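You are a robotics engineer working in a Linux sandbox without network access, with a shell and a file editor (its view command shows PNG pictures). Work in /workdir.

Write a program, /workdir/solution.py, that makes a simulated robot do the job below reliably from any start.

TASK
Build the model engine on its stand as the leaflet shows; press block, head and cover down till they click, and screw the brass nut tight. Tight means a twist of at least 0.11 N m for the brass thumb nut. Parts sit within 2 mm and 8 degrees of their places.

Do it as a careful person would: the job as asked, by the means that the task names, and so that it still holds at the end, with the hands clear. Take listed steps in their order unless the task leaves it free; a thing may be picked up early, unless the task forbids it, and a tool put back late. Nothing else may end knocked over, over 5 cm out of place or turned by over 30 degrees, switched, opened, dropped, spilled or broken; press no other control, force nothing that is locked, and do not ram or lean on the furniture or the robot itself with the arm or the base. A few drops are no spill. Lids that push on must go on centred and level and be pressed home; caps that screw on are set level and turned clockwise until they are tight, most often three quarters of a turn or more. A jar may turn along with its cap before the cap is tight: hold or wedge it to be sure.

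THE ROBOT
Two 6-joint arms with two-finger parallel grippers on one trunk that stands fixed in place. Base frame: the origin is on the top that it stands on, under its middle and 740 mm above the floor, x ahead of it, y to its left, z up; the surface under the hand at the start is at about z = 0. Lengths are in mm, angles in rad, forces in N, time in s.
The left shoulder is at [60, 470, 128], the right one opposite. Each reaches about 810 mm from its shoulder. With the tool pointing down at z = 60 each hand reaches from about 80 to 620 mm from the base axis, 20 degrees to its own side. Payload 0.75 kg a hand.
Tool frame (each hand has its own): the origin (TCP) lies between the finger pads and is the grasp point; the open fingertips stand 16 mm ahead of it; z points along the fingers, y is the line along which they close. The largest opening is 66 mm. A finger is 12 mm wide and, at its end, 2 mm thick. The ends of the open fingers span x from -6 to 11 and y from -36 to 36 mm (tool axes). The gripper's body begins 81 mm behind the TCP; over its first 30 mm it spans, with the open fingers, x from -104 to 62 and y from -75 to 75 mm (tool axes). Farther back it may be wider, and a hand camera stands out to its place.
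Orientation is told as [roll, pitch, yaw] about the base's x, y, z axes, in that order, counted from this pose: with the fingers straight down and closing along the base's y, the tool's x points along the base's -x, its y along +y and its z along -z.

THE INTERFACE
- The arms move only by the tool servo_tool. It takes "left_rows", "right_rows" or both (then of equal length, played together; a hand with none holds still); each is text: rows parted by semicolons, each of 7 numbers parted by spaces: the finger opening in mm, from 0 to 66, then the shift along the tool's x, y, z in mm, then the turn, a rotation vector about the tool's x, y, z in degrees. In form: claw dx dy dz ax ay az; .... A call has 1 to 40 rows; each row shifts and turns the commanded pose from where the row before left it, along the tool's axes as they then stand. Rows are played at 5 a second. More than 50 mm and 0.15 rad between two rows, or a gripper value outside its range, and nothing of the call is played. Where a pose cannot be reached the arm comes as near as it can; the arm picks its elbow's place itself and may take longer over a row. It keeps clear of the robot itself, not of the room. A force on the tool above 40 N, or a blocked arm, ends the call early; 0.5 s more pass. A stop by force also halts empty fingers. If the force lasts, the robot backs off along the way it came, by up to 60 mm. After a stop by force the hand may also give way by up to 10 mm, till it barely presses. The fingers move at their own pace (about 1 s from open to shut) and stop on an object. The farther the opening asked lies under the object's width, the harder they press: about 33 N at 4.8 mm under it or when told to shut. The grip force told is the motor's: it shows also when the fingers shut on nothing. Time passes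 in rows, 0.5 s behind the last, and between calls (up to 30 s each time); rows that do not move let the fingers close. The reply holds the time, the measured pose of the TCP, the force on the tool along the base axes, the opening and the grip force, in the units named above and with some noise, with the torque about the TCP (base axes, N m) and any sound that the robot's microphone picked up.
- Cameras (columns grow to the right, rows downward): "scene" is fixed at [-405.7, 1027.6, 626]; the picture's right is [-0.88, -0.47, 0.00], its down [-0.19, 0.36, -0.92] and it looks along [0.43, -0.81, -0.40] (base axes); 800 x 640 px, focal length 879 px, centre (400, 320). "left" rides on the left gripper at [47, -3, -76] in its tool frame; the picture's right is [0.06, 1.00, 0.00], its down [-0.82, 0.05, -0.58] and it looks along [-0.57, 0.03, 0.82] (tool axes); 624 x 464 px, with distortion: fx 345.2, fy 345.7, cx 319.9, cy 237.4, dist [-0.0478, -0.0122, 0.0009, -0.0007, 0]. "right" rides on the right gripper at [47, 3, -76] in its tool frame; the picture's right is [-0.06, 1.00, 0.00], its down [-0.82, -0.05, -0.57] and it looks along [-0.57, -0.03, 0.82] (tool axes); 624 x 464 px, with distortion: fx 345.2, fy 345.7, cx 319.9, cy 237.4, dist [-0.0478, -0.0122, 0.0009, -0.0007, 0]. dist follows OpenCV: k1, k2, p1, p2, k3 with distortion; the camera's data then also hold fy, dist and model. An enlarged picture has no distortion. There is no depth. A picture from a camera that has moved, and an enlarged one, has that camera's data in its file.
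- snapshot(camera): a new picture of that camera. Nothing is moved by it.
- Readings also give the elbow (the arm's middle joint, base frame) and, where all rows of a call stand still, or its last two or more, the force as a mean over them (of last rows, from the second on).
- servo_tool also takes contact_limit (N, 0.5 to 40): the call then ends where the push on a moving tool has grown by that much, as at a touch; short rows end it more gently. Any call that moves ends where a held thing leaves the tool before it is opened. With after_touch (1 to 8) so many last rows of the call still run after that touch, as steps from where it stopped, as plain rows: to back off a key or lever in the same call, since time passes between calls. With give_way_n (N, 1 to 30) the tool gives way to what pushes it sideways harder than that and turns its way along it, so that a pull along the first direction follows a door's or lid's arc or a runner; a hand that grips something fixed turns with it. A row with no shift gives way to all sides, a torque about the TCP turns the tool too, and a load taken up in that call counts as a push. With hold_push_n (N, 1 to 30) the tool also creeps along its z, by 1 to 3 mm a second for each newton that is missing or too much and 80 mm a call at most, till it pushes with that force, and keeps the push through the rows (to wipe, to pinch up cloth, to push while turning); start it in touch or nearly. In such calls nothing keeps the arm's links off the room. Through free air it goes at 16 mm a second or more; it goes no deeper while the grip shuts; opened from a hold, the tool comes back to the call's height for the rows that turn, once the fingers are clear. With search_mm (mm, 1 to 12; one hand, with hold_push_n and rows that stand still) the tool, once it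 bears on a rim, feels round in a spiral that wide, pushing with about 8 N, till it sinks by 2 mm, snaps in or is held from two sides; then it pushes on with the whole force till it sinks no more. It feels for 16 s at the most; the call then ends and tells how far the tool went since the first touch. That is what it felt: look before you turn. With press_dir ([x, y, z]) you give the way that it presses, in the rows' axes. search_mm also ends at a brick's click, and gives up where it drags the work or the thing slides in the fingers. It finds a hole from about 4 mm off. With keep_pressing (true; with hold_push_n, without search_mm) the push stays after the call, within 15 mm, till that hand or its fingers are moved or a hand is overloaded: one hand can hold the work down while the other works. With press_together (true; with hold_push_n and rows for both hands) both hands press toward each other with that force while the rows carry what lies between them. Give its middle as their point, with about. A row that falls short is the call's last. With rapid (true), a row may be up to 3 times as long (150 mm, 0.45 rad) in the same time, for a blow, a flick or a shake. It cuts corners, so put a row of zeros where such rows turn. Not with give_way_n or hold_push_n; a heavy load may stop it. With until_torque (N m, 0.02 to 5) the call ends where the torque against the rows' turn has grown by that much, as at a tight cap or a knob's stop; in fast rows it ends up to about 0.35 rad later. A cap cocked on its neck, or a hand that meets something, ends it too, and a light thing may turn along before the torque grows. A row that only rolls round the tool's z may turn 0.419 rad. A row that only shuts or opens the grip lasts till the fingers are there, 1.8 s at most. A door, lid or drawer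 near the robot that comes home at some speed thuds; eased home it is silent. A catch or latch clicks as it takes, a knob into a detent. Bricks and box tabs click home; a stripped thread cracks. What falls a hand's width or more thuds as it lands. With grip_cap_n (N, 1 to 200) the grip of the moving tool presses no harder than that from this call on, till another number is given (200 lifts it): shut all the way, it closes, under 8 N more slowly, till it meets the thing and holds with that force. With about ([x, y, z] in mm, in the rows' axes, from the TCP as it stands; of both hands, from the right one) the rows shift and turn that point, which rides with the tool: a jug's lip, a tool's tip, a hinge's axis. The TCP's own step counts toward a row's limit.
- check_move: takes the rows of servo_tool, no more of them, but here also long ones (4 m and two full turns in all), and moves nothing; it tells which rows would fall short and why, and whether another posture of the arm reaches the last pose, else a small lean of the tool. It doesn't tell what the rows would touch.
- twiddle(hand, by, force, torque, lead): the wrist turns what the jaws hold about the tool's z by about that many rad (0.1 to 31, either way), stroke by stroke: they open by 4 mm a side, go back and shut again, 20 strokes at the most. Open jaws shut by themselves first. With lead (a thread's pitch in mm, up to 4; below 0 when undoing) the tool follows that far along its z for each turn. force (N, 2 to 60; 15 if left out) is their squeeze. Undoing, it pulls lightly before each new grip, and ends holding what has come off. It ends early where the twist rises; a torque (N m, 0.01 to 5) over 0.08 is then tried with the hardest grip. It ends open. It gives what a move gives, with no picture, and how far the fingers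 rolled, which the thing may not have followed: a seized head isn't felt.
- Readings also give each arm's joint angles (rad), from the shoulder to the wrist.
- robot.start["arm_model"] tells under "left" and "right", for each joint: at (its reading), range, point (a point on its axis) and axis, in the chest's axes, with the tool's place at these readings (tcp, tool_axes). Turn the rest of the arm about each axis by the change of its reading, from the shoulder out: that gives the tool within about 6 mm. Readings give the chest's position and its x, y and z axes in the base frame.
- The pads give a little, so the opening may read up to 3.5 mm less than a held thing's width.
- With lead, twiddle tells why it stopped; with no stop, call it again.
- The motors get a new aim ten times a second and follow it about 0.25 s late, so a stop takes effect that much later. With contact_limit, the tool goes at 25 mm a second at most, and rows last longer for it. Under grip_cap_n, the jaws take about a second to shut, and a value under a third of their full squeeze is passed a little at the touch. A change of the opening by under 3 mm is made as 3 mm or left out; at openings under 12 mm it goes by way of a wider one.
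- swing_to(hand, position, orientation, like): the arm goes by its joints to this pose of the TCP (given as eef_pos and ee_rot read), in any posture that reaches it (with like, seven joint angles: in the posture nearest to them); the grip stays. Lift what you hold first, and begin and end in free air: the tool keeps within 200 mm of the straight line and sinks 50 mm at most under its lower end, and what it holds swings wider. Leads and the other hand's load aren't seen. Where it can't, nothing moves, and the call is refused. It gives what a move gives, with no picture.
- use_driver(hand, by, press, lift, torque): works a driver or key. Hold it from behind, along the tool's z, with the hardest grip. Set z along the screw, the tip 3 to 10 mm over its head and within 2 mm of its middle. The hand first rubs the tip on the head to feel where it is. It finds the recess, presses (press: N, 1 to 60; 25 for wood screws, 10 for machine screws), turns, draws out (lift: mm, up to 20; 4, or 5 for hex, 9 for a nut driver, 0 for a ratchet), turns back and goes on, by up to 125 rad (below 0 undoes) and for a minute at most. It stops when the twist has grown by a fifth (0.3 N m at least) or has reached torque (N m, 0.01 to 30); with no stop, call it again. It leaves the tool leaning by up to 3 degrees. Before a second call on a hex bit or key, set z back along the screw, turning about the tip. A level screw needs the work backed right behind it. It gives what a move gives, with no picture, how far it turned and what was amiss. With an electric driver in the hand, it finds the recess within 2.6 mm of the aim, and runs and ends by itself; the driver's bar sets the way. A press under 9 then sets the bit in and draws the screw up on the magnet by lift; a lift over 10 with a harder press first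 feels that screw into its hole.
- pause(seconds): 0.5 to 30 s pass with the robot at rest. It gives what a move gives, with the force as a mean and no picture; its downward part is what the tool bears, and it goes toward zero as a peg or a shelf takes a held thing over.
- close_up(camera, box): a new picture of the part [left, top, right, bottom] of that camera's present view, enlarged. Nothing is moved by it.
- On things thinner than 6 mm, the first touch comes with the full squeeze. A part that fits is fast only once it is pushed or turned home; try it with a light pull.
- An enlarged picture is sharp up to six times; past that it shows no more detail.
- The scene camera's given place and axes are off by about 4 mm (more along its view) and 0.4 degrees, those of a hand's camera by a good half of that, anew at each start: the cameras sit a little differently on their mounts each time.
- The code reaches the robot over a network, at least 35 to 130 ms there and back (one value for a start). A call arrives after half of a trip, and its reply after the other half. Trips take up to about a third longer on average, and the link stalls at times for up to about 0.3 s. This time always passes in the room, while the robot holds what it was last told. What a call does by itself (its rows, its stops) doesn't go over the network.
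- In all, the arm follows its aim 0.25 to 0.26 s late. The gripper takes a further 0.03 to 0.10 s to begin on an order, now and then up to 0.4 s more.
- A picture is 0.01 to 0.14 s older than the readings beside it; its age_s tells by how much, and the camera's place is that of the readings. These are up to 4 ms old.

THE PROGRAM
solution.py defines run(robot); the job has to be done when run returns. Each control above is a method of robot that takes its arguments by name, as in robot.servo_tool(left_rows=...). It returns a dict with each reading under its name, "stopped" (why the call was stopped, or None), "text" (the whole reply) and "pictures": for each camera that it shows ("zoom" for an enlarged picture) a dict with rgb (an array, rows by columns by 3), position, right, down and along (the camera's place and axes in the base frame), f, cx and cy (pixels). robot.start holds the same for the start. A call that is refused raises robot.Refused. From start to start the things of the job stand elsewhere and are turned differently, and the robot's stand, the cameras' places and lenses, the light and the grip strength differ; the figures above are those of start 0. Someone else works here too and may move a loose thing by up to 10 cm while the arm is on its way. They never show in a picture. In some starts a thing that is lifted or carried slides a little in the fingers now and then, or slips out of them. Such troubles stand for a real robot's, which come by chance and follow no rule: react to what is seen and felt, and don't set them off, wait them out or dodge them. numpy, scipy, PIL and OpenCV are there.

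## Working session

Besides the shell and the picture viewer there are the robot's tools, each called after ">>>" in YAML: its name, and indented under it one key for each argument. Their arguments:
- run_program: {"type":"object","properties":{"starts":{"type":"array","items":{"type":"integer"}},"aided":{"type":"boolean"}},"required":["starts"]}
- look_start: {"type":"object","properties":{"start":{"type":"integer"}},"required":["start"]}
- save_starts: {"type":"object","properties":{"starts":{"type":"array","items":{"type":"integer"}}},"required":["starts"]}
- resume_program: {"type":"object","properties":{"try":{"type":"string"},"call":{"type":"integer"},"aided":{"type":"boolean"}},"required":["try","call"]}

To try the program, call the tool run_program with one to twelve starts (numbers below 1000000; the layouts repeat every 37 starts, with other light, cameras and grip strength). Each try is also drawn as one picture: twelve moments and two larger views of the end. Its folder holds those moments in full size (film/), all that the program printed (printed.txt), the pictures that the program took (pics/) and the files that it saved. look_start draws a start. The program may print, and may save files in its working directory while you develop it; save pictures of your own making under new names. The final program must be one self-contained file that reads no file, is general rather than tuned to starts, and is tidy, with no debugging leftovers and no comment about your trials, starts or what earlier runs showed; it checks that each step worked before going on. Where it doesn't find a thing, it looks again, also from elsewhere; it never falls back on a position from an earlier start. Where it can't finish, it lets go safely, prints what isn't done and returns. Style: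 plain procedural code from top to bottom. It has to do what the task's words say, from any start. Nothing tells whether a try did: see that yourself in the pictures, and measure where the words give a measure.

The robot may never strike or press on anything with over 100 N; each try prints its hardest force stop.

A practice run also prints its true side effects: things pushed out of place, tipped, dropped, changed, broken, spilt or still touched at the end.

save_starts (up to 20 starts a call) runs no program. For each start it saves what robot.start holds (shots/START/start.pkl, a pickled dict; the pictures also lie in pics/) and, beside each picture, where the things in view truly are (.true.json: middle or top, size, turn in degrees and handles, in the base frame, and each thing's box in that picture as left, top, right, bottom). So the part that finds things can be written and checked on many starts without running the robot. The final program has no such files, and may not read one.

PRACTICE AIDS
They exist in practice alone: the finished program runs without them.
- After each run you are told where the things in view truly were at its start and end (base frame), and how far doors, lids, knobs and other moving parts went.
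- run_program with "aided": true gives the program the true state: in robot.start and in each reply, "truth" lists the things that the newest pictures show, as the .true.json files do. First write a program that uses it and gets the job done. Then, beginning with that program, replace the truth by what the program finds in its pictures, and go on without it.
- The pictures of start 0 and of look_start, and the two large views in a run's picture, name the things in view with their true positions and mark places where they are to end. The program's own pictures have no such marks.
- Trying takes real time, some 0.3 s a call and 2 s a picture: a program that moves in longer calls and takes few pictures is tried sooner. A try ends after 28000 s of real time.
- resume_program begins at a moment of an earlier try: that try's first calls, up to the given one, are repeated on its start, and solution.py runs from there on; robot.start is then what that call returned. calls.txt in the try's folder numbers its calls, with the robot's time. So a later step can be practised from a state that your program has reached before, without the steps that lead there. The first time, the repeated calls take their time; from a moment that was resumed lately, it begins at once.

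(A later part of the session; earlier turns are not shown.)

```bash
cd /workdir && cat src/50_see.py src/60_find.py
```

```text
# ---------------------------------------------------------------------------------------------------------------------
# Looking: colours, and finding the hand's true pose from the mat
# ---------------------------------------------------------------------------------------------------------------------

MAT_COLOUR = np.array([66, 96, 78])
FINGER_EDGES = [((6.53, -0.47, 14.77), (-1.59, -0.43, 14.31)), ((8.5, 2.22, 14.94), (19.32, 17.37, -24.1)),
                ((-1.39, -0.25, 12.69), (-17.6, 3.78, -37.67))]


def mount_camera(arm):
    """Finds how the camera sits on the hand, from the open fingers in its picture."""
    view = arm.eye = make_view(arm.robot.snapshot(camera=arm.hand)["pictures"][arm.hand])
    told = inv(read_pose(arm.reply, arm.hand)) @ view.T
    marks = np.vstack([line(*(np.array(ends) + Y * 33) * (1, s, 1), step=2)[0][1] for ends in FINGER_EDGES for s in SIDES])
    view.T = fit(lambda T: [(moved(view, T), marks)], told, spread(1.6, 0.003), -1).T


def moved(record, T):
    return Record(**{**vars(record), "T": T})


def mask_fingers(view, width):
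    """Clears view.free where the fingers show. The view is posed in the tool's frame."""
    free = np.ones(view.rgb.shape[:2], np.uint8)
    for s in SIDES:
        corners = np.vstack([finger_corners(width, back) for back in range(0, 81, 10)]) * (1, s, 1)
        outline = cv2.convexHull(project(view, corners).astype(np.int32))
        cv2.fillConvexPoly(free, outline, 0)
        cv2.polylines(free, [outline], True, 0, int(view.focal[0] / 60))
    view.free = free.astype(np.float32)
    return view


def hues(rgb):
    """Each pixel's log ratios of red and of blue to green, and its brightness."""
    logs = np.log(rgb + 2)
    return logs[..., 0] - logs[..., 1], logs[..., 2] - logs[..., 1], rgb.max(-1)


def colour_view(view):
    """Tells each pixel's paint, and where the bare mat shows."""
    red, blue, light = hues(cv2.GaussianBlur(view.rgb, (0, 0), 0.7))
    pale = (abs(red - 0.025) < 0.115) & (abs(blue + 0.03) < 0.13)
    rules = [(PLAIN, view.free < 1),
             (BLUE, (blue > 0.12) & (red < -0.1) & (light > 25)),
             (RED, (red > 0.8) & (blue > -0.3) & (light > 25)),
             (DARK, (light < 25) | (pale & (light < 65))),
             (GREY, pale),
             (GREEN, (abs(red + 0.37) < 0.16) & (abs(blue + 0.2) < 0.14)),
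             (WOOD, (abs(red - 0.17) < 0.09) & (abs(blue + 0.34) < 0.14) & (light > 80)),
             (ORANGE, (red > 0.45) & (blue < -0.3)),
             (YELLOW, (blue < -1.2 - 4 * np.maximum(red - 0.2, 0))),
             (BRASS, (blue < -0.56) & (red > -0.05)),
             (BROWN, (red > 0.14) & (light > 35))]
    view.paints = np.select([where for _, where in rules], [paint for paint, _ in rules], PLAIN).astype(np.uint8)
    view.depth = np.full(view.free.shape, 1500, np.float32)
    brush = np.ones((3 + 2 * int(view.focal[0] / 300),) * 2)
    view.mat = cv2.erode(cv2.morphologyEx(np.float32(view.paints == GREEN), cv2.MORPH_CLOSE, brush), np.ones((3, 3)))


def picture(arm, target=None, radius=None):
    """A view from the hand's camera, enlarged round the target if one is given, with the colours evened out."""
    T = tool_pose(arm) @ arm.eye.T
    if target is None:
        view = make_view(arm.robot.snapshot(camera=arm.hand)["pictures"][arm.hand])
    else:
        size = np.array(arm.eye.rgb.shape[1::-1])
        half = size * np.clip(radius * arm.eye.focal[0] / norm(target - T[:3, 3]) / size[1], 0.1, 0.48)
        middle = np.clip(project(moved(arm.eye, T), target), half, size - half)
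        corners = [int(number) for number in (*middle - half, *middle + half)]
        view = make_view(arm.robot.close_up(camera=arm.hand, box=corners)["pictures"]["zoom"])
    view = moved(mask_fingers(moved(view, arm.eye.T), arm.width), T)
    view.screens = body(arm.other)
    red, blue, light = hues(view.rgb)
    green = (abs(red + 0.38) < 0.16) & (abs(blue + 0.22) < 0.2) & (light > 40) & (view.free > 0)
    if target is None and green.mean() > 0.05:
        arm.gain = MAT_COLOUR / np.median(view.rgb[green], axis=0)
    view.rgb = view.rgb * np.float32(arm.gain)
    colour_view(view)
    return view


def outline_fit(view, doubt):
    """A first, rough pose of the camera, at which the green pixels lie on the mat and the wooden ones off it."""
    green, wood = (cv2.morphologyEx((view.paints == paint) * view.free, cv2.MORPH_OPEN, np.ones((3, 3)))
                   for paint in (GREEN, WOOD))
    if green.mean() < 0.02:
        return view.T, doubt
    cv2.fillConvexPoly(wood, cv2.convexHull(cv2.findNonZero(green)), 0)
    pixels = DICE.permutation(cv2.findNonZero(green + wood)[:, 0])[:15000]
    sides = (green - wood)[pixels[:, 1], pixels[:, 0]]
    rays, root = sight(view, pixels) @ view.T[:3, :3], np.linalg.cholesky(doubt)

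    def outside(motion):
        T = nudge(view.T, root @ motion)
        ways = rays @ T[:3, :3].T
        return (abs(T[:2, 3] + ways[:, :2] * T[2, 3] / np.maximum(-ways[:, 2:], 0.05)) - MAT).max(1)

    motion = np.zeros(6)
    for scale in 30, 4:
        motion = least_squares(lambda m: np.r_[np.arctan(np.maximum(sides * outside(m) + 1, 0) / scale), 2 * m], motion,
                               ftol=1e-4, max_nfev=40).x
    rim = abs(outside(motion)) < 5
    J = np.array([outside(motion + 1e-5 * way) - outside(motion) for way in np.eye(6)])[:, rim] / 1e-5
    return nudge(view.T, root @ motion), root @ inv(np.eye(6) + J @ J.T / max(rim.sum(), 1) / 0.7 ** 2) @ root.T


def locate(arm, *views):
    """Finds the tool's true pose from the mat and the engine in the views, and learns the arm's errors from it."""
    kept = np.ones(len(arm.error))
    kept[DRIFT] = 0.96 * np.exp(-norm(arm.q - arm.last_seen) / 1.5)
    arm.error, arm.last_seen = arm.error * kept, arm.q
    arm.doubt = arm.doubt * np.outer(kept, kept) + ERROR_DOUBT * (1 - kept ** 2)
    here = tool_pose(arm)
    H = offset(here, tool_pose(arm, error=arm.error + 1e-5 * np.eye(len(kept)))).T / 1e-5
    doubt = H @ arm.doubt @ H.T
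    fixed = [thing for thing in arm.things if thing.landmark]
    loose = others(arm.things, *fixed)

    def observe(T):
        return [(moved(view, T), marks_in(moved(view, T), fixed, loose)) for view in views]

    T = here @ arm.eye.T
    lever = np.eye(6)
    lever[:3, 3:] = np.cross(T[:3, 3] - here[:3, 3], np.eye(3))
    H, doubt = lever @ H, lever @ doubt @ lever.T
    lost = np.trace(doubt[3:, 3:]) > 0.012 ** 2
    start, window = outline_fit(moved(views[0], T), doubt) if lost else (T, doubt)
    for widening, starts in (1, 160 if lost else 24), (6, 200):
        found = fit(observe, start, widening * window, -1, starts)
        surprise = offset(T, found.T)
        good = found.support > 30 and found.share > 0.47 and surprise @ inv(doubt) @ surprise < 60
        if good:
            break
    if good and lost:
        cells = [shift(*MAT / (16, 7.5) * cell, 0) @ found.T for cell in itertools.product((-1, 0, 1), repeat=2)]
        second, found = sorted((fit(observe, cell, doubt / 100, -1, 0) for cell in cells), key=lambda one: one.support)[-2:]
        good = found.support > second.support + 12
    dbg('locate', arm.hand, good, '%.2f %d' % (found.share, found.support), lost, offset(here, found.T @ inv(arm.eye.T)) * MR, '%.1f' % np.sqrt(surprise @ inv(doubt) @ surprise), widening)
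    if good:
        gain = arm.doubt @ H.T @ inv(doubt)
        for _ in range(4):
            arm.error = arm.error + gain @ offset(tool_pose(arm) @ arm.eye.T, found.T)
        arm.doubt = arm.doubt - gain @ (doubt - found.doubt) @ gain.T + ERROR_DOUBT * (surprise[3:] @ surprise[3:])
    for view in views:
        view.T = tool_pose(arm) @ arm.eye.T
    if arm.held:
        arm.held.T = tool_pose(arm) @ arm.hold
    return good


def leaning(heading, tilt):
    """The tool's orientation, fingers down but for the tilt and closing level."""
    return rot(np.multiply.outer(heading, Z)) @ rot(np.multiply.outer(tilt, Y)) @ DOWN


def outlooks(arm, targets, reach, lowest, tilts=(-0.5, 1.0)):
    """Postures, drawn at random, from which the camera sees a target from that far."""
    R = leaning(DICE.uniform(-np.pi, np.pi, len(targets)), DICE.uniform(*tilts, len(targets)))
    T = pose(R, targets - R @ arm.eye.T[:3, 3] - R @ [-0.33, 0, 0.94] * reach)
    q = posture(arm, T)
    q = q[(leeway(arm, q) > 0.05) & (T[:, 2, 3] > lowest)]
    return q[clearance(arm, q) > 25]


def rows_to(arm, q):
    return np.maximum(strides(forward(arm, np.stack([arm.q + 0 * q, q])))[0], abs(q - arm.q).max(-1) / 0.13)


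def survey(arms, spots, count, reach):
    """Takes so many views, each from where it adds most to what the others show of the spots."""
    views, seen = [], []
    for arm in np.repeat(arms, count // len(arms)):
        q = outlooks(arm, spots[DICE.integers(len(spots), size=1500)], reach, 0.7 * reach)[:400]
        if not len(q):
            continue
        eyes = tool_pose(arm, q) @ arm.eye.T
        rays = spots - eyes[:, None, :3, 3]
        blank = moved(mask_fingers(arm.eye, arm.claw), np.eye(4))
        worth = sample(blank.free, project(blank, apply(inv(eyes), spots))) * np.minimum(reach / norm(rays, axis=-1), 1) ** 2
        for shown, ways in seen:
            worth *= 1 - shown * (0.6 + 0.4 * np.exp(-(angle(unit(rays), ways) / 0.3) ** 2))
        travel(arm, q[np.argmax(worth.sum(1) / (40 + rows_to(arm, q)))])
        view = picture(arm)
        if locate(arm, view):
            views.append(view)
            rays = spots - view.T[:3, 3]
            shown = sample(view.free, project(view, spots)) * ~hidden(spots, view.T[:3, 3], arm.things)
            seen.append((shown * np.minimum(1.1 * reach / norm(rays, axis=1), 1) ** 2, unit(rays)))
    return views


# ---------------------------------------------------------------------------------------------------------------------
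# Finding parts
# ---------------------------------------------------------------------------------------------------------------------

# How much a pixel's colour (columns, PLAIN to DARK) speaks for a paint (rows, PLAIN to STEEL).
LIKES = np.array([[0, 0, 0, 0, 0, 0, 0, 0, 0, 0, 0]] * 4 + [
    [0, -4, -4, -4, 4, -4, -4, -4, -1, -2, 2],
    [0, -4, -4, 1, -4, 4, 2, -4, -4, 0, 1],
    [0, -4, -3, 2, -4, 2, 4, -4, 0, 0, 0],
    [0, -4, -3, -1, -4, -4, -4, 4, 3, -2, -2],
    [0, -3, -2, 0, -4, -4, 0, 3, 4, 0, 0],
    [0, -4, -3, -1, -4, -4, -2, -2, -1, 4, 2],
    [0, -3, -4, 0, -4, -4, -4, -4, -2, 2, 4],
    [0, -3, -3, -1, -2, -2, -2, -2, -1, 4, 3]]) / 4

# For each part: its main paint, and the middle of its main body.
HEARTS = dict(block=(BLUE, 33), cover=(RED, 14), head=(GREY, 12), crank=(DARK, 0), cleaner=(GREY, 0), cam=(BRASS, 72),
              piston=(GREY, 12), nut=(BRASS, 2), boot=(YELLOW, 5))
# The colours that the plainer things show; the others may show any.
COLOURS = dict(mat=[], plinth=[BROWN, RED, ORANGE, DARK], block=[BLUE, BRASS, DARK], cover=[BROWN, RED, ORANGE, DARK])
BEARINGS = unit(DICE.normal(size=(400, 3)))


def showing(form):
    """For each bearing: the area that each skin point shows, and whether its halo point lies beside the outline."""
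    if not hasattr(form, "shows"):
        P, normals, areas = form.skin[:500, :3], form.skin[:500, 3:6], form.skin[:500, 6]
        form.halo = P + normals * (3 + form.radius / 12)
        form.shows = np.maximum(BEARINGS @ normals.T, 0) * areas * [
            pierce(form.solids, P + 0.3 * normals, P + 500 * way, -0.2).min(0) == 1 for way in BEARINGS]
        form.beside = np.array([pierce(form.solids, form.halo - 500 * way, form.halo + 500 * way, 2).min(0) == 1
                                for way in BEARINGS])
    return form


def paints_at(view, P):
    """The colours seen at these points; PLAIN where they are out of sight."""
    x, y = np.moveaxis(np.rint(project(view, P)).astype(int), -1, 0)
    height, width = view.paints.shape
    index = (y * width + x) * ((x >= 0) & (x < width) & (y >= 0) & (y < height))
    return view.paints.ravel()[index] * (index > 0) * ((P - view.T[:3, 3]) @ view.T[:3, 2] < view.depth.ravel()[index])


def without(view, things):
    """The view with the things' depth noted, and with those colours blanked that they account for."""
    height, width = view.paints.shape
    eye, rays = view.T[:3, 3], 1500 * sight(view, np.mgrid[1:width:3, 1:height:3].T)
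    view = moved(view, view.T)
    for thing in [*things, *view.screens]:
        if thing.kind != "room":
            share = open_share(eye + rays, eye, [thing], 0 if thing.kind == "mat" else 2)
            depth = np.where(share < 1, share * (rays @ view.T[:3, 2]), 1500).reshape(-1, (width + 1) // 3)
            depth = cv2.resize(np.float32(depth), (width, height), interpolation=cv2.INTER_NEAREST)
            view.depth = np.minimum(view.depth, depth + 2)
            own = np.isin(np.arange(STEEL), COLOURS.get(thing.kind, range(BROWN, STEEL)))
            view.paints = view.paints * ~(own[view.paints] & (depth < 1500))
    return view


def likeness(kind, poses, views, count=500):
    """How well each pose accounts for the colours in the views, 1 at best; and how much of the part shows at all."""
    form = showing(SHAPES[kind])
    P, halo = apply(poses, form.skin[:count, :3]), apply(poses, form.halo[:count])
    normals, paints = form.skin[:count, 3:6], form.skin[:count, 7].astype(int)
    liked, shown = np.zeros((2, len(poses)))
    for view in views:
        way = unit(view.T[:3, 3] - poses[:, :3, 3])
        sharpness = np.minimum(1.2 * view.focal[0] / norm(view.T[:3, 3] - poses[:, :3, 3], axis=1), 1.5) ** 3
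        bearing = np.einsum("ni,nij->nj", way, poses[:, :3, :3])
        nearest = np.argmax(bearing @ BEARINGS.T, 1)
        mirrors_ground = (paints == STEEL) & (2 * (bearing @ normals.T) * (poses[:, 2, :3] @ normals.T) < way[:, 2:])
        areas = form.shows[nearest, :count] * np.where(mirrors_ground, 0.1, 1) * sharpness[:, None]
        beside = form.beside[nearest, :count]
        seen, around = np.zeros((2, *areas.shape), int)
        seen[areas > 0], around[beside] = paints_at(view, P[areas > 0]), paints_at(view, halo[beside])
        spill = np.sum(LIKES[HEARTS[kind][0], around] > 0.4, 1) / (beside.sum(1) + 1)
        liked += np.sum(areas * LIKES[paints, seen], 1) - 0.7 * spill * np.sum(areas * (seen > 0), 1)
        shown += np.sum(areas * (seen > 0), 1)
    buried = P[..., 2] + 2 < np.where((abs(P[..., 0]) < MAT[0]) & (abs(P[..., 1]) < MAT[1]), 0, TABLE)
    return liked / (shown + form.shows[:, :count].sum(1).mean()) - buried.mean(1), shown


def part_gaps(kind, poses, things, count=300):
    """For each thing and each pose, the gap between it and the part."""
    skin = apply(poses, SHAPES[kind].skin[:count, :3])
    return gaps(skin, np.zeros(skin.shape[1]), things)


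BOXES = ("block", "head", "cover")


def restings(kind, places):
    """Poses, drawn at random, in which the part might rest with its heart near one of the places."""
    count = len(places)
    R = rot(DICE.normal(0, 0.1, (count, 3))) @ rot(DICE.uniform(0, 2 * np.pi, (count, 1)) * Z)
    rolls = DICE.choice([1] if kind in ("crank", "cam") else [0, 0, 0, 0.5, 1, 1, 2, 3], (count, 1))
    return pose(R @ rot(rolls * np.pi / 2 * X), places) @ shift(0, 0, -HEARTS[kind][1])


def lookalikes(kind, T):
    """The pose, and those that might be taken for it."""
    heart = shift(0, 0, HEARTS[kind][1])
    if kind in BOXES:
        turns = [turn(Z * np.pi * j) @ turn(X * np.pi * k / 2) for j in (0, 1) for k in range(0, 4, 2 - (kind == "block"))]
    else:
        turns = [np.eye(4), turn(X * np.pi)][:1 + (kind != "cam")]
    poses = T @ heart @ np.array(turns) @ inv(heart)
    if kind in ("piston", "boot"):
        axes = np.array([Z, -Z, *[rot(Z * k * np.pi / 7) @ unit(X + k % 2 * Z) for k in range(14)]])
        poses = np.vstack([poses[:1], pose(swing(Z, axes), point(T, heart[:3, 3])) @ inv(heart)])
    return poses


def colour_fit(kind, T, views, doubt, rounds):
    heart = shift(0, 0, HEARTS[kind][1])
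    return climb(lambda at: likeness(kind, at @ inv(heart), views, 160)[0], T @ heart, doubt, rounds, 54) @ inv(heart)


def refine(kind, poses, views, things):
    """Improves the poses by their colours and the better ones by their edges. The best comes first."""
    radius = SHAPES[kind].radius
    doubt = spread(1.5 + radius / 30, min(0.3, 6 / radius))
    views = sorted(views, key=lambda view: -likeness(kind, poses, [view], 60)[1].sum() * view.focal[0]
                   / norm(view.T[:3, 3] - poses[0, :3, 3]))[:5]
    poses = np.array([colour_fit(kind, T, views, doubt, 4) for T in poses])
    matches = likeness(kind, poses, views)[0]
    results = [fit_thing(kind, T, views, doubt / 2, things, 32) for T in poses[matches >= matches.max() - 0.12]]
    for found in results:
        found.match = max(likeness(kind, found.T[None], views)[0][0], 0)
        found.sink = max(part_gaps(kind, found.T[None], things).min(), 0)
        found.worth = found.match * found.share / (1 + (found.sink / 6) ** 2)
    return sorted(results, key=lambda found: -found.worth * found.support)


def votes(views, places, paint):
    seen = np.array([paints_at(view, places) for view in views])
    return LIKES[paint, seen].sum(0) / (np.sum(seen > 0, 0) + 1)


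def sightings(kind, views, things, places):
    """Poses near any of the places at which the colours suggest a part of this kind."""
    paint, heart, radius = HEARTS[kind][0], Z * HEARTS[kind][1], SHAPES[kind].radius
    places = places[votes(views, places, paint) > 0.4]
    circle = rot(np.arange(12)[:, None] * np.pi / 6 * Z) @ X * (radius + 8)
    places = places[votes(views, places[:, None] + circle, paint).clip(0).mean(1) < 0.25]
    if not len(places):
        return []
    _, cell, crowd = np.unique(places[:, :2] // 20, axis=0, return_inverse=True, return_counts=True)
    odds = votes(views, places, paint) ** 3 / (crowd[cell] + 3)
    poses = restings(kind, DICE.normal(DICE.choice(places, 8000, p=odds / odds.sum()), 2 + 3 * (kind == "piston")))
    poses = poses[np.argsort(-likeness(kind, poses, views, 50)[0])[:600]]
    solid = [thing for thing in things if thing.kind != "mat"]
    scores = likeness(kind, poses, views, 200)[0] * (part_gaps(kind, poses, solid, 40).min(0) > -8)
    seeds = []
    while len(seeds) < 6 and scores.max() > 0.05:
        T = poses[scores.argmax()]
        scores[norm(point(poses, heart) - point(T, heart), axis=1) < min(radius, 25)] = 0
        seeds.append(colour_fit(kind, T, views, spread(3 if kind == "cam" else radius / 7, min(0.3, 10 / radius)), 7))
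    return seeds


def find(kind, views, things, seeds):
    """The likeliest pose of the part that any of the seeds leads to."""
    if not seeds:
        return Record(worth=0.0, match=0.0, share=0.0)
    scores = likeness(kind, np.array(seeds), views)[0]
    found = [refine(kind, T[None], views, things)[0] for T in np.array(seeds)[scores >= scores.max() - 0.2]]
    return refine(kind, lookalikes(kind, max(found, key=lambda one: one.worth).T), views, things)[0]


def find_leaflet(leaflet, views):
    guesses = [shift(x, 0, 0) @ leaflet.T for x in range(-75, 76, 15)]
    fits = [fit_thing("leaflet", T, views, spread((7, 6, 0.3), (0.002, 0.002, 0.025))) for T in guesses]
    leaflet.T = max(fits, key=lambda found: found.support * found.share).T
```

```bash
cd /workdir && cat src/70_plan.py src/75_look.py
```

```text
# ---------------------------------------------------------------------------------------------------------------------
# Choosing a grip that suits both where a part lies and where it is to go
# ---------------------------------------------------------------------------------------------------------------------

PAD, TIP = np.array([2.5, 0, 10]), np.array([2.5, 0, 15.3])
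FLAT, ALONG = np.eye(4), turn(Y * np.pi / 2)


def grips(spot, width, leans, cost=0.0, headings=(0,)):
    """Tool poses with the pads at a spot of the part, leaning from its axis by any angle between the two (degrees).

    What is thin may also be taken with the very tips.
    """
    angles = np.radians(np.linspace(*leans, 1 + round((leans[1] - leans[0]) / 11)))
    turns = [leaning(heading, lean) for heading in headings for lean in np.unique([angles, -angles])]
    return [Record(tool=pose(R, spot - R @ (PAD + Z * back)), width=width, cost=cost + back / 2)
            for R in turns for back in ((0, 2.5) if width < 20 else (0,))]


def box_grips(places, height):
    return [grip for x in places for grip in grips((x, 0, height), 54, (0, 44), abs(x) / 20, (0, np.pi))]


def shaft_grips(width, balance, places):
    return [grip for z in places for grip in grips((0, 0, z), width, (57, 123), abs(z - balance) / 10)]


GRIPS = dict(
    crank=shaft_grips(27, -12, (-34.5, -21.5, -6.5, 6.5, 21.5)),
    block=box_grips((-35, 0, 35), 52),
    piston=grips((0, 0, 17), 23, (0, 77)) + grips((0, 0, 11), 23, (90, 170)) + grips((0, 0, -17), 10, (90, 180), 2),
    head=box_grips((-33, 33), 14),
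    cam=shaft_grips(10, 14, (-14, 14, 42)),
    cover=box_grips((-35, 0, 35), 17),
    boot=grips((0, 0, 6), 14, (0, 77)) + grips((0, 0, 3), 14, (90, 170)) + grips((0, 0, -9.5), 8, (90, 180), 3),
    cleaner=grips((0, 0, 1.5), 50, (0, 110)),
    nut=grips((0, 0, 2.5), 26, (0, 99)) + grips((0, 0, -0.5), 26, (110, 176)))

# entry: how high over its seat a part first meets the engine. drop: how high over it the part is let go.
# feet: its points that have to find their places. rests: how it may be set down on the mat.
PINS = [(-61, -19, 0), (61, -19, 0)]
FITS = dict(
    crank=Record(entry=14, drop=0, feet=[(0, 0, -61), (0, 0, 61)], rests=[ALONG]),
    block=Record(entry=10, drop=0, feet=PINS, rests=[FLAT]),
    piston=Record(entry=23, drop=17, feet=[(0, 0, 1)], rests=[ALONG]),
    head=Record(entry=10, drop=0, feet=PINS, rests=[FLAT]),
    cam=Record(entry=12, drop=0, feet=[(0, 0, -55), (0, 0, 55)], rests=[ALONG]),
    cover=Record(entry=16, drop=0, feet=PINS, rests=[FLAT]),
    boot=Record(entry=11, drop=0, feet=[(0, 0, -12)], rests=[ALONG]),
    cleaner=Record(entry=28, drop=1, feet=[(0, 0, -7)], rests=[FLAT]),
    nut=Record(entry=14, drop=5, feet=[(0, 0, -6)], rests=[FLAT, ALONG]))


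def level(kind, T):
    """The pose of a round part, spun so that its y axis is level. The cleaner is the same either way up."""
    if kind in BOXES:
        return T
    axis = -T[:3, 2] if kind == "cleaner" and T[2, 2] < 0 else T[:3, 2]
    return pose(rot(Z * np.arctan2(axis[1], axis[0])) @ rot(Y * angle(axis, Z)), T[:3, 3])


def spins(kind, T):
    """The poses that come to the same thing for this part."""
    return level(kind, T) @ turn(np.arange(1 if kind in BOXES else 32)[:, None] * np.pi / 16 * Z)


def strain(arm, tools, width, things):
    """How hard it is to work at each tool pose and to get away from it: for the joints, and for want of room."""
    poses = tools.reshape(-1, 4, 4)
    costs = np.full(len(poses), np.inf)
    index = np.flatnonzero(poses[:, 2, 2] < -0.25)
    if len(index):
        T = poses[index]
        q = posture(arm, np.stack([T, T @ shift(0, 0, -15), T @ shift(0, 0, -40), shift(0, 0, 50) @ T]))
        slack = np.where(np.ptp(q, axis=0).max(-1) < 0.7, leeway(arm, q).min(0), -1)
        able = slack > 0
        if able.any():
            room = np.array([hand_gaps(arm, stage[able], min(width, 66), things) for stage in q]).min((0, 1))
            costs[index[able]] = (0.1 / (slack[able] + 0.03) + 2 * (1 + T[able, 2, 2])
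                                  + 2 * np.exp(-room / 6) + 8 * np.exp(np.minimum(-room, 50)))
    return costs.reshape(tools.shape[:-2])


def efforts(arms, kind, T, spare, things):
    """For each arm and grip: the least strain of holding the part at this pose, and the tool's pose for it."""
    widths = np.array([grip.width for grip in GRIPS[kind]])
    tools = spins(kind, T) @ np.array([[grip.tool] for grip in GRIPS[kind]])
    costs = np.zeros((len(arms), *tools.shape[:2]))
    for (table, arm), width in itertools.product(zip(costs, arms), set(widths)):
        table[widths == width] = strain(arm, tools[widths == width], width + 2 * spare, things)
    return costs.min(2), tools[np.arange(len(tools)), costs.argmin(2)]


def clear_places(thing, things, rests, count):
    """Poses, turned every which way, in which the part could be set down on a free patch of the mat nearby."""
    form, places = SHAPES[thing.kind], []
    standing = [one for one in others(things, thing) if one.kind != "room"]
    for k in range(count):
        T = turn(Z * 2.4 * k) @ rests[k % len(rests)]
        skin = apply(T, form.skin[:, :3])
        spots = DICE.uniform(-MAT + 15 - skin.min(0)[:2], MAT - 15 - skin.max(0)[:2], (400, 2))
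        poses = pose(p=np.c_[spots, np.full(400, -skin[:, 2].min())]) @ T
        room = part_gaps(thing.kind, poses, standing, 120).min(0)
        best = np.argmax(room - norm(spots - thing.T[:2, 3], axis=1) / 25)
        if room[best] > 3:
            places.append(poses[best])
    return places


def plan(arms, thing, goal, rests=()):
    """The best way to take the part to the goal, or else to one of the rests, from where it can be taken on."""
    kind, things, spares = thing.kind, others(arms[0].things, thing), (6, 3.5)
    takes, tools = zip(*[efforts(arms, kind, thing.T, spare, things) for spare in spares])
    takes = np.array(takes) + [grip.cost for grip in GRIPS[kind]] + 8 / np.reshape(spares, (2, 1, 1))
    puts = [np.inf + takes[0] if goal is None else efforts(arms, kind, shift(0, 0, FITS[kind].drop) @ goal, 2, things)[0]]
    for rest in rests:
        between = efforts(arms, kind, rest, 6, things)[0]
        puts.append(between + 4 + min((between + puts[0]).min(), 25))
    costs = np.array(puts)[:, None] + takes
    option, spare, side, k = np.unravel_index(costs.argmin(), costs.shape)
    width = GRIPS[kind][k].width
    return Record(cost=costs.min(), arm=arms[side], take=tools[spare][side, k], width=width,
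                  opening=width + 2 * spares[spare], rest=[None, *rests][option])


# ---------------------------------------------------------------------------------------------------------------------
# Keeping track of where everything is. A landmark is a thing whose pose is settled; a seat, a pose on the sump.
# ---------------------------------------------------------------------------------------------------------------------

STEPS = [("crank", ALONG), ("block", FLAT), *[("piston", shift(x, 0, 42)) for x in BORES], ("head", shift(0, 0, 66)),
         *[("cam", shift(0, y, 99) @ ALONG) for y in (14, -14)], ("cover", shift(0, 0, 90)),
         *[("boot", shift(x, 0, 120.4)) for x in BORES], ("cleaner", shift(0, 58, 103)), ("nut", shift(0, 58, 116.5))]
WORKSPACE = np.array([(-490, -330), (490, 270)])


def make_thing(kind, T, landmark=False, seat=None):
    return Record(kind=kind, T=T, landmark=landmark, seat=seat, astray=False)


def centre(thing):
    return point(thing.T, SHAPES[thing.kind].middle)


def loose(things, kind=None):
    return [thing for thing in things if thing.kind in HEARTS and not thing.landmark and kind in (None, thing.kind)]


def engine(things):
    """The stand and the parts that are home on it."""
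    return [thing for thing in things if thing.landmark and thing.seat is not None]


def on_engine(things, seat):
    return engine(things)[0].T @ seat


def track_engine(things, views):
    """Finds anew where the engine stands, for it may slide on the mat."""
    parts = engine(things)

    def observe(T):
        shown = [moved(part, T @ part.seat) for part in parts]
        return [(view, marks_in(view, shown, others(things, *parts))) for view in views]

    for reach in 2, 12:
        found = fit(observe, parts[0].T, spread((reach, reach, 0.01), (1e-5, 1e-5, reach / 150)))
        dbg('engine %.2f %d' % (found.share, found.support), offset(SUMP, found.T)[[0, 1, 5]] * [1, 1, 1000])
        if found.share > 0.45 and found.support > 50:
            for part in parts:
                part.T = found.T @ part.seat
            return


def note_strays(things, views):
    """Marks the loose parts that the views do not show where they were."""
    for thing in loose(things):
        if thing.seat is None and likeness(thing.kind, thing.T[None], views)[0][0] < -0.15:
            clear = [without(view, others(things, thing)) for view in views]
            thing.astray = likeness(thing.kind, thing.T[None], clear)[0][0] < -0.15
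            dbg('stray?', thing.kind, thing.T[:3, 3], thing.astray)


def take_stock(things, views, low, high):
    """Strikes out the strays, and finds the missing parts between the two corners."""
    note_strays(things, views)
    things[:] = [thing for thing in things if not thing.astray]
    views = [without(view, things) for view in views]
    atop = apply(on_engine(things, FLAT), DICE.uniform((-75, -35, 0), (75, 85, 135), (8000, 3)))
    places = np.vstack([DICE.uniform((*low, -6), (*high, 55), (150000, 3)), atop])
    room = gaps(places[:, None], np.zeros(1), things, 60.0).min(0)
    places = places[(room > 2) & (room < 56)]
    for kind in HEARTS if views else ():
        wanted = sum(step[0] == kind for step in STEPS)
        for _ in range(wanted + 1):
            if sum(thing.kind == kind for thing in things) < wanted:
                found = find(kind, views, things, sightings(kind, views, things, places))
                dbg('stock', kind, found.worth and (found.T[:3, 3], round(found.worth, 2)))
                if found.worth > 0.13:
                    things.append(make_thing(kind, found.T))
                    views = [without(view, things[-1:]) for view in views]


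def floor_spots(things, low, high):
    spots = DICE.uniform((*low, 5), (*high, 5), (400, 3))
    return spots[~hidden(spots, np.array([0, -60, 500]), [one for one in things if one.kind not in HEARTS])]


def search(arms, near=None):
    """Looks for the parts anew: round one place, or all over the table."""
    things = arms[0].things
    if near is None:
        spots = np.vstack([floor_spots(things, *WORKSPACE), floor_spots(things, -MAT - 40, MAT + 40)])
        take_stock(things, survey(arms, spots, 14, 320), *WORKSPACE)
    else:
        corners = np.clip(near[:2] + [[-150], [150]], *WORKSPACE)
        lookers = arms if abs(near[0]) < 110 else [arms[int(near[0] > 0)]]
        take_stock(things, survey(lookers, floor_spots(things, *corners), 6, 300), *corners)


def get_bearings(robot):
    """Sets up both arms, and finds the mat, the leaflet, the stand and the parts."""
    trunk, leaflet = make_thing("robot", ROUGH_BASE), make_thing("leaflet", shift(0, 175, TABLE))
    things = [make_thing("room", FLAT), trunk, leaflet, make_thing("mat", FLAT, True),
              make_thing("plinth", SUMP, True, FLAT), make_thing("sump", SUMP, True, FLAT)]
    arms = [make_arm(robot, hand, things) for hand in ("left", "right")]
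    for arm, other in zip(arms, arms[::-1]):
        arm.other = other
        mount_camera(arm)
    inner = floor_spots(things, -MAT - 40, MAT + 40)
    views = survey(arms, inner, 4, 400)
    trunk.T = shift(*np.mean([arm.error[:3] for arm in arms], 0)) @ ROUGH_BASE
    views += survey(arms[::-1], np.vstack([inner, floor_spots(things, *WORKSPACE)]), 10, 340)
    find_leaflet(leaflet, views)
    track_engine(things, views)
    take_stock(things, views, *WORKSPACE)
    return arms


def mat_in_view(arm, q):
    """How well the camera would see the mat from each posture, 1 at best."""
    eyes = tool_pose(arm, q) @ arm.eye.T
    rays = sight(moved(arm.eye, np.eye(4)), np.mgrid[30:624:80, 20:150:60].T) @ np.swapaxes(eyes[:, :3, :3], 1, 2)
    ground = eyes[:, None, :2, 3] + rays[..., :2] * eyes[:, None, 2:3, 3] / np.maximum(-rays[..., 2:], 0.01)
    return np.minimum(2 * (abs(ground) < MAT).all(-1).mean(1), 1)


def prospects(arm, q, thing, screens):
    """How good a look at the part each posture gives, and the way from the part to the camera."""
    skin = apply(thing.T, SHAPES[thing.kind].skin[:30, :3])
    eyes = (tool_pose(arm, q) @ arm.eye.T)[:, :3, 3]
    shown = np.array([1 - hidden(skin, eye, screens).mean() for eye in eyes])
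    return 2 * shown / (shown.max() + 0.01) + mat_in_view(arm, q) - rows_to(arm, q) / 60, unit(eyes - centre(thing))


def look_at(arm, thing):
    """A wide and an enlarged view of the part from where the hand is, once the hand's true pose is known."""
    wide = picture(arm)
    located = locate(arm, wide)
    close = picture(arm, centre(thing), 1.15 * SHAPES[thing.kind].radius + 10)
    return Record(located=located, wide=wide, close=without(close, others(arm.things, thing)))


def look_round(arm, thing):
    """Enlarged views of the part from two sides. The wide ones serve to check on all the rest."""
    looks = []
    for _ in range(2):
        q = outlooks(arm, np.tile(centre(thing), (600, 1)), 190 + SHAPES[thing.kind].radius, 90)[:60]
        if not len(q):
            raise Setback(f"the {arm.hand} camera cannot get at the {thing.kind}")
        worth, ways = prospects(arm, q, thing, others(arm.things, thing))
        worth += sum(np.minimum(angle(ways, unit(look.wide.T[:3, 3] - centre(thing))), 0.9) for look in looks)
        travel(arm, q[np.argmax(worth + np.minimum(angle(ways, Z), 0.7))])
        looks.append(look_at(arm, thing))
    wide = [look.wide for look in looks if look.located]
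    note_strays(others(arm.things, thing), wide)
    if thing.seat is not None:
        track_engine(arm.things, wide)
    return [look.close for look in looks]


def examine(arms, thing):
    """Finds a loose part anew, from close by."""
    thing.astray, things = True, others(arms[0].things, thing)
    views = look_round(arms[int(centre(thing)[0] > 0)], thing)
    places = DICE.normal(point(thing.T, Z * HEARTS[thing.kind][1]), 12, (4000, 3))
    found = find(thing.kind, views, things, [thing.T, *sightings(thing.kind, views, things, places)])
    dbg('examine', thing.kind, np.array([found.match, found.share, found.support, found.T[2, 2]]), found.T[:3, 3], offset(thing.T, found.T)[:3])
    show('ex', views, moved(thing, found.T))
    if found.match < 0.15 or found.share < 0.33 or found.share + found.match / 2 < 0.55:
        raise Setback(f"the {thing.kind} is not where it was")
    thing.T, thing.astray = found.T, False


def refit(thing, guesses, pivot, doubt, views, things):
    """Fits the part to the edges in the views from each guess at its pose, turning it about the pivot (its own frame)."""
    heart, screens = shift(*pivot), others(things, thing)

    def observe(T):
        return [(view, marks_in(view, [moved(thing, T @ inv(heart))], screens)) for view in views]

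    found = max((fit(observe, T @ heart, doubt, starts=48) for T in guesses), key=lambda one: one.support * one.share)
    found.T = found.T @ inv(heart)
    dbg('refit', thing.kind, len(views), '%.2f %d' % (found.share, found.support), offset(thing.T @ heart, found.T @ heart) * MR)
    show('fit', views, moved(thing, found.T))
    return found
```

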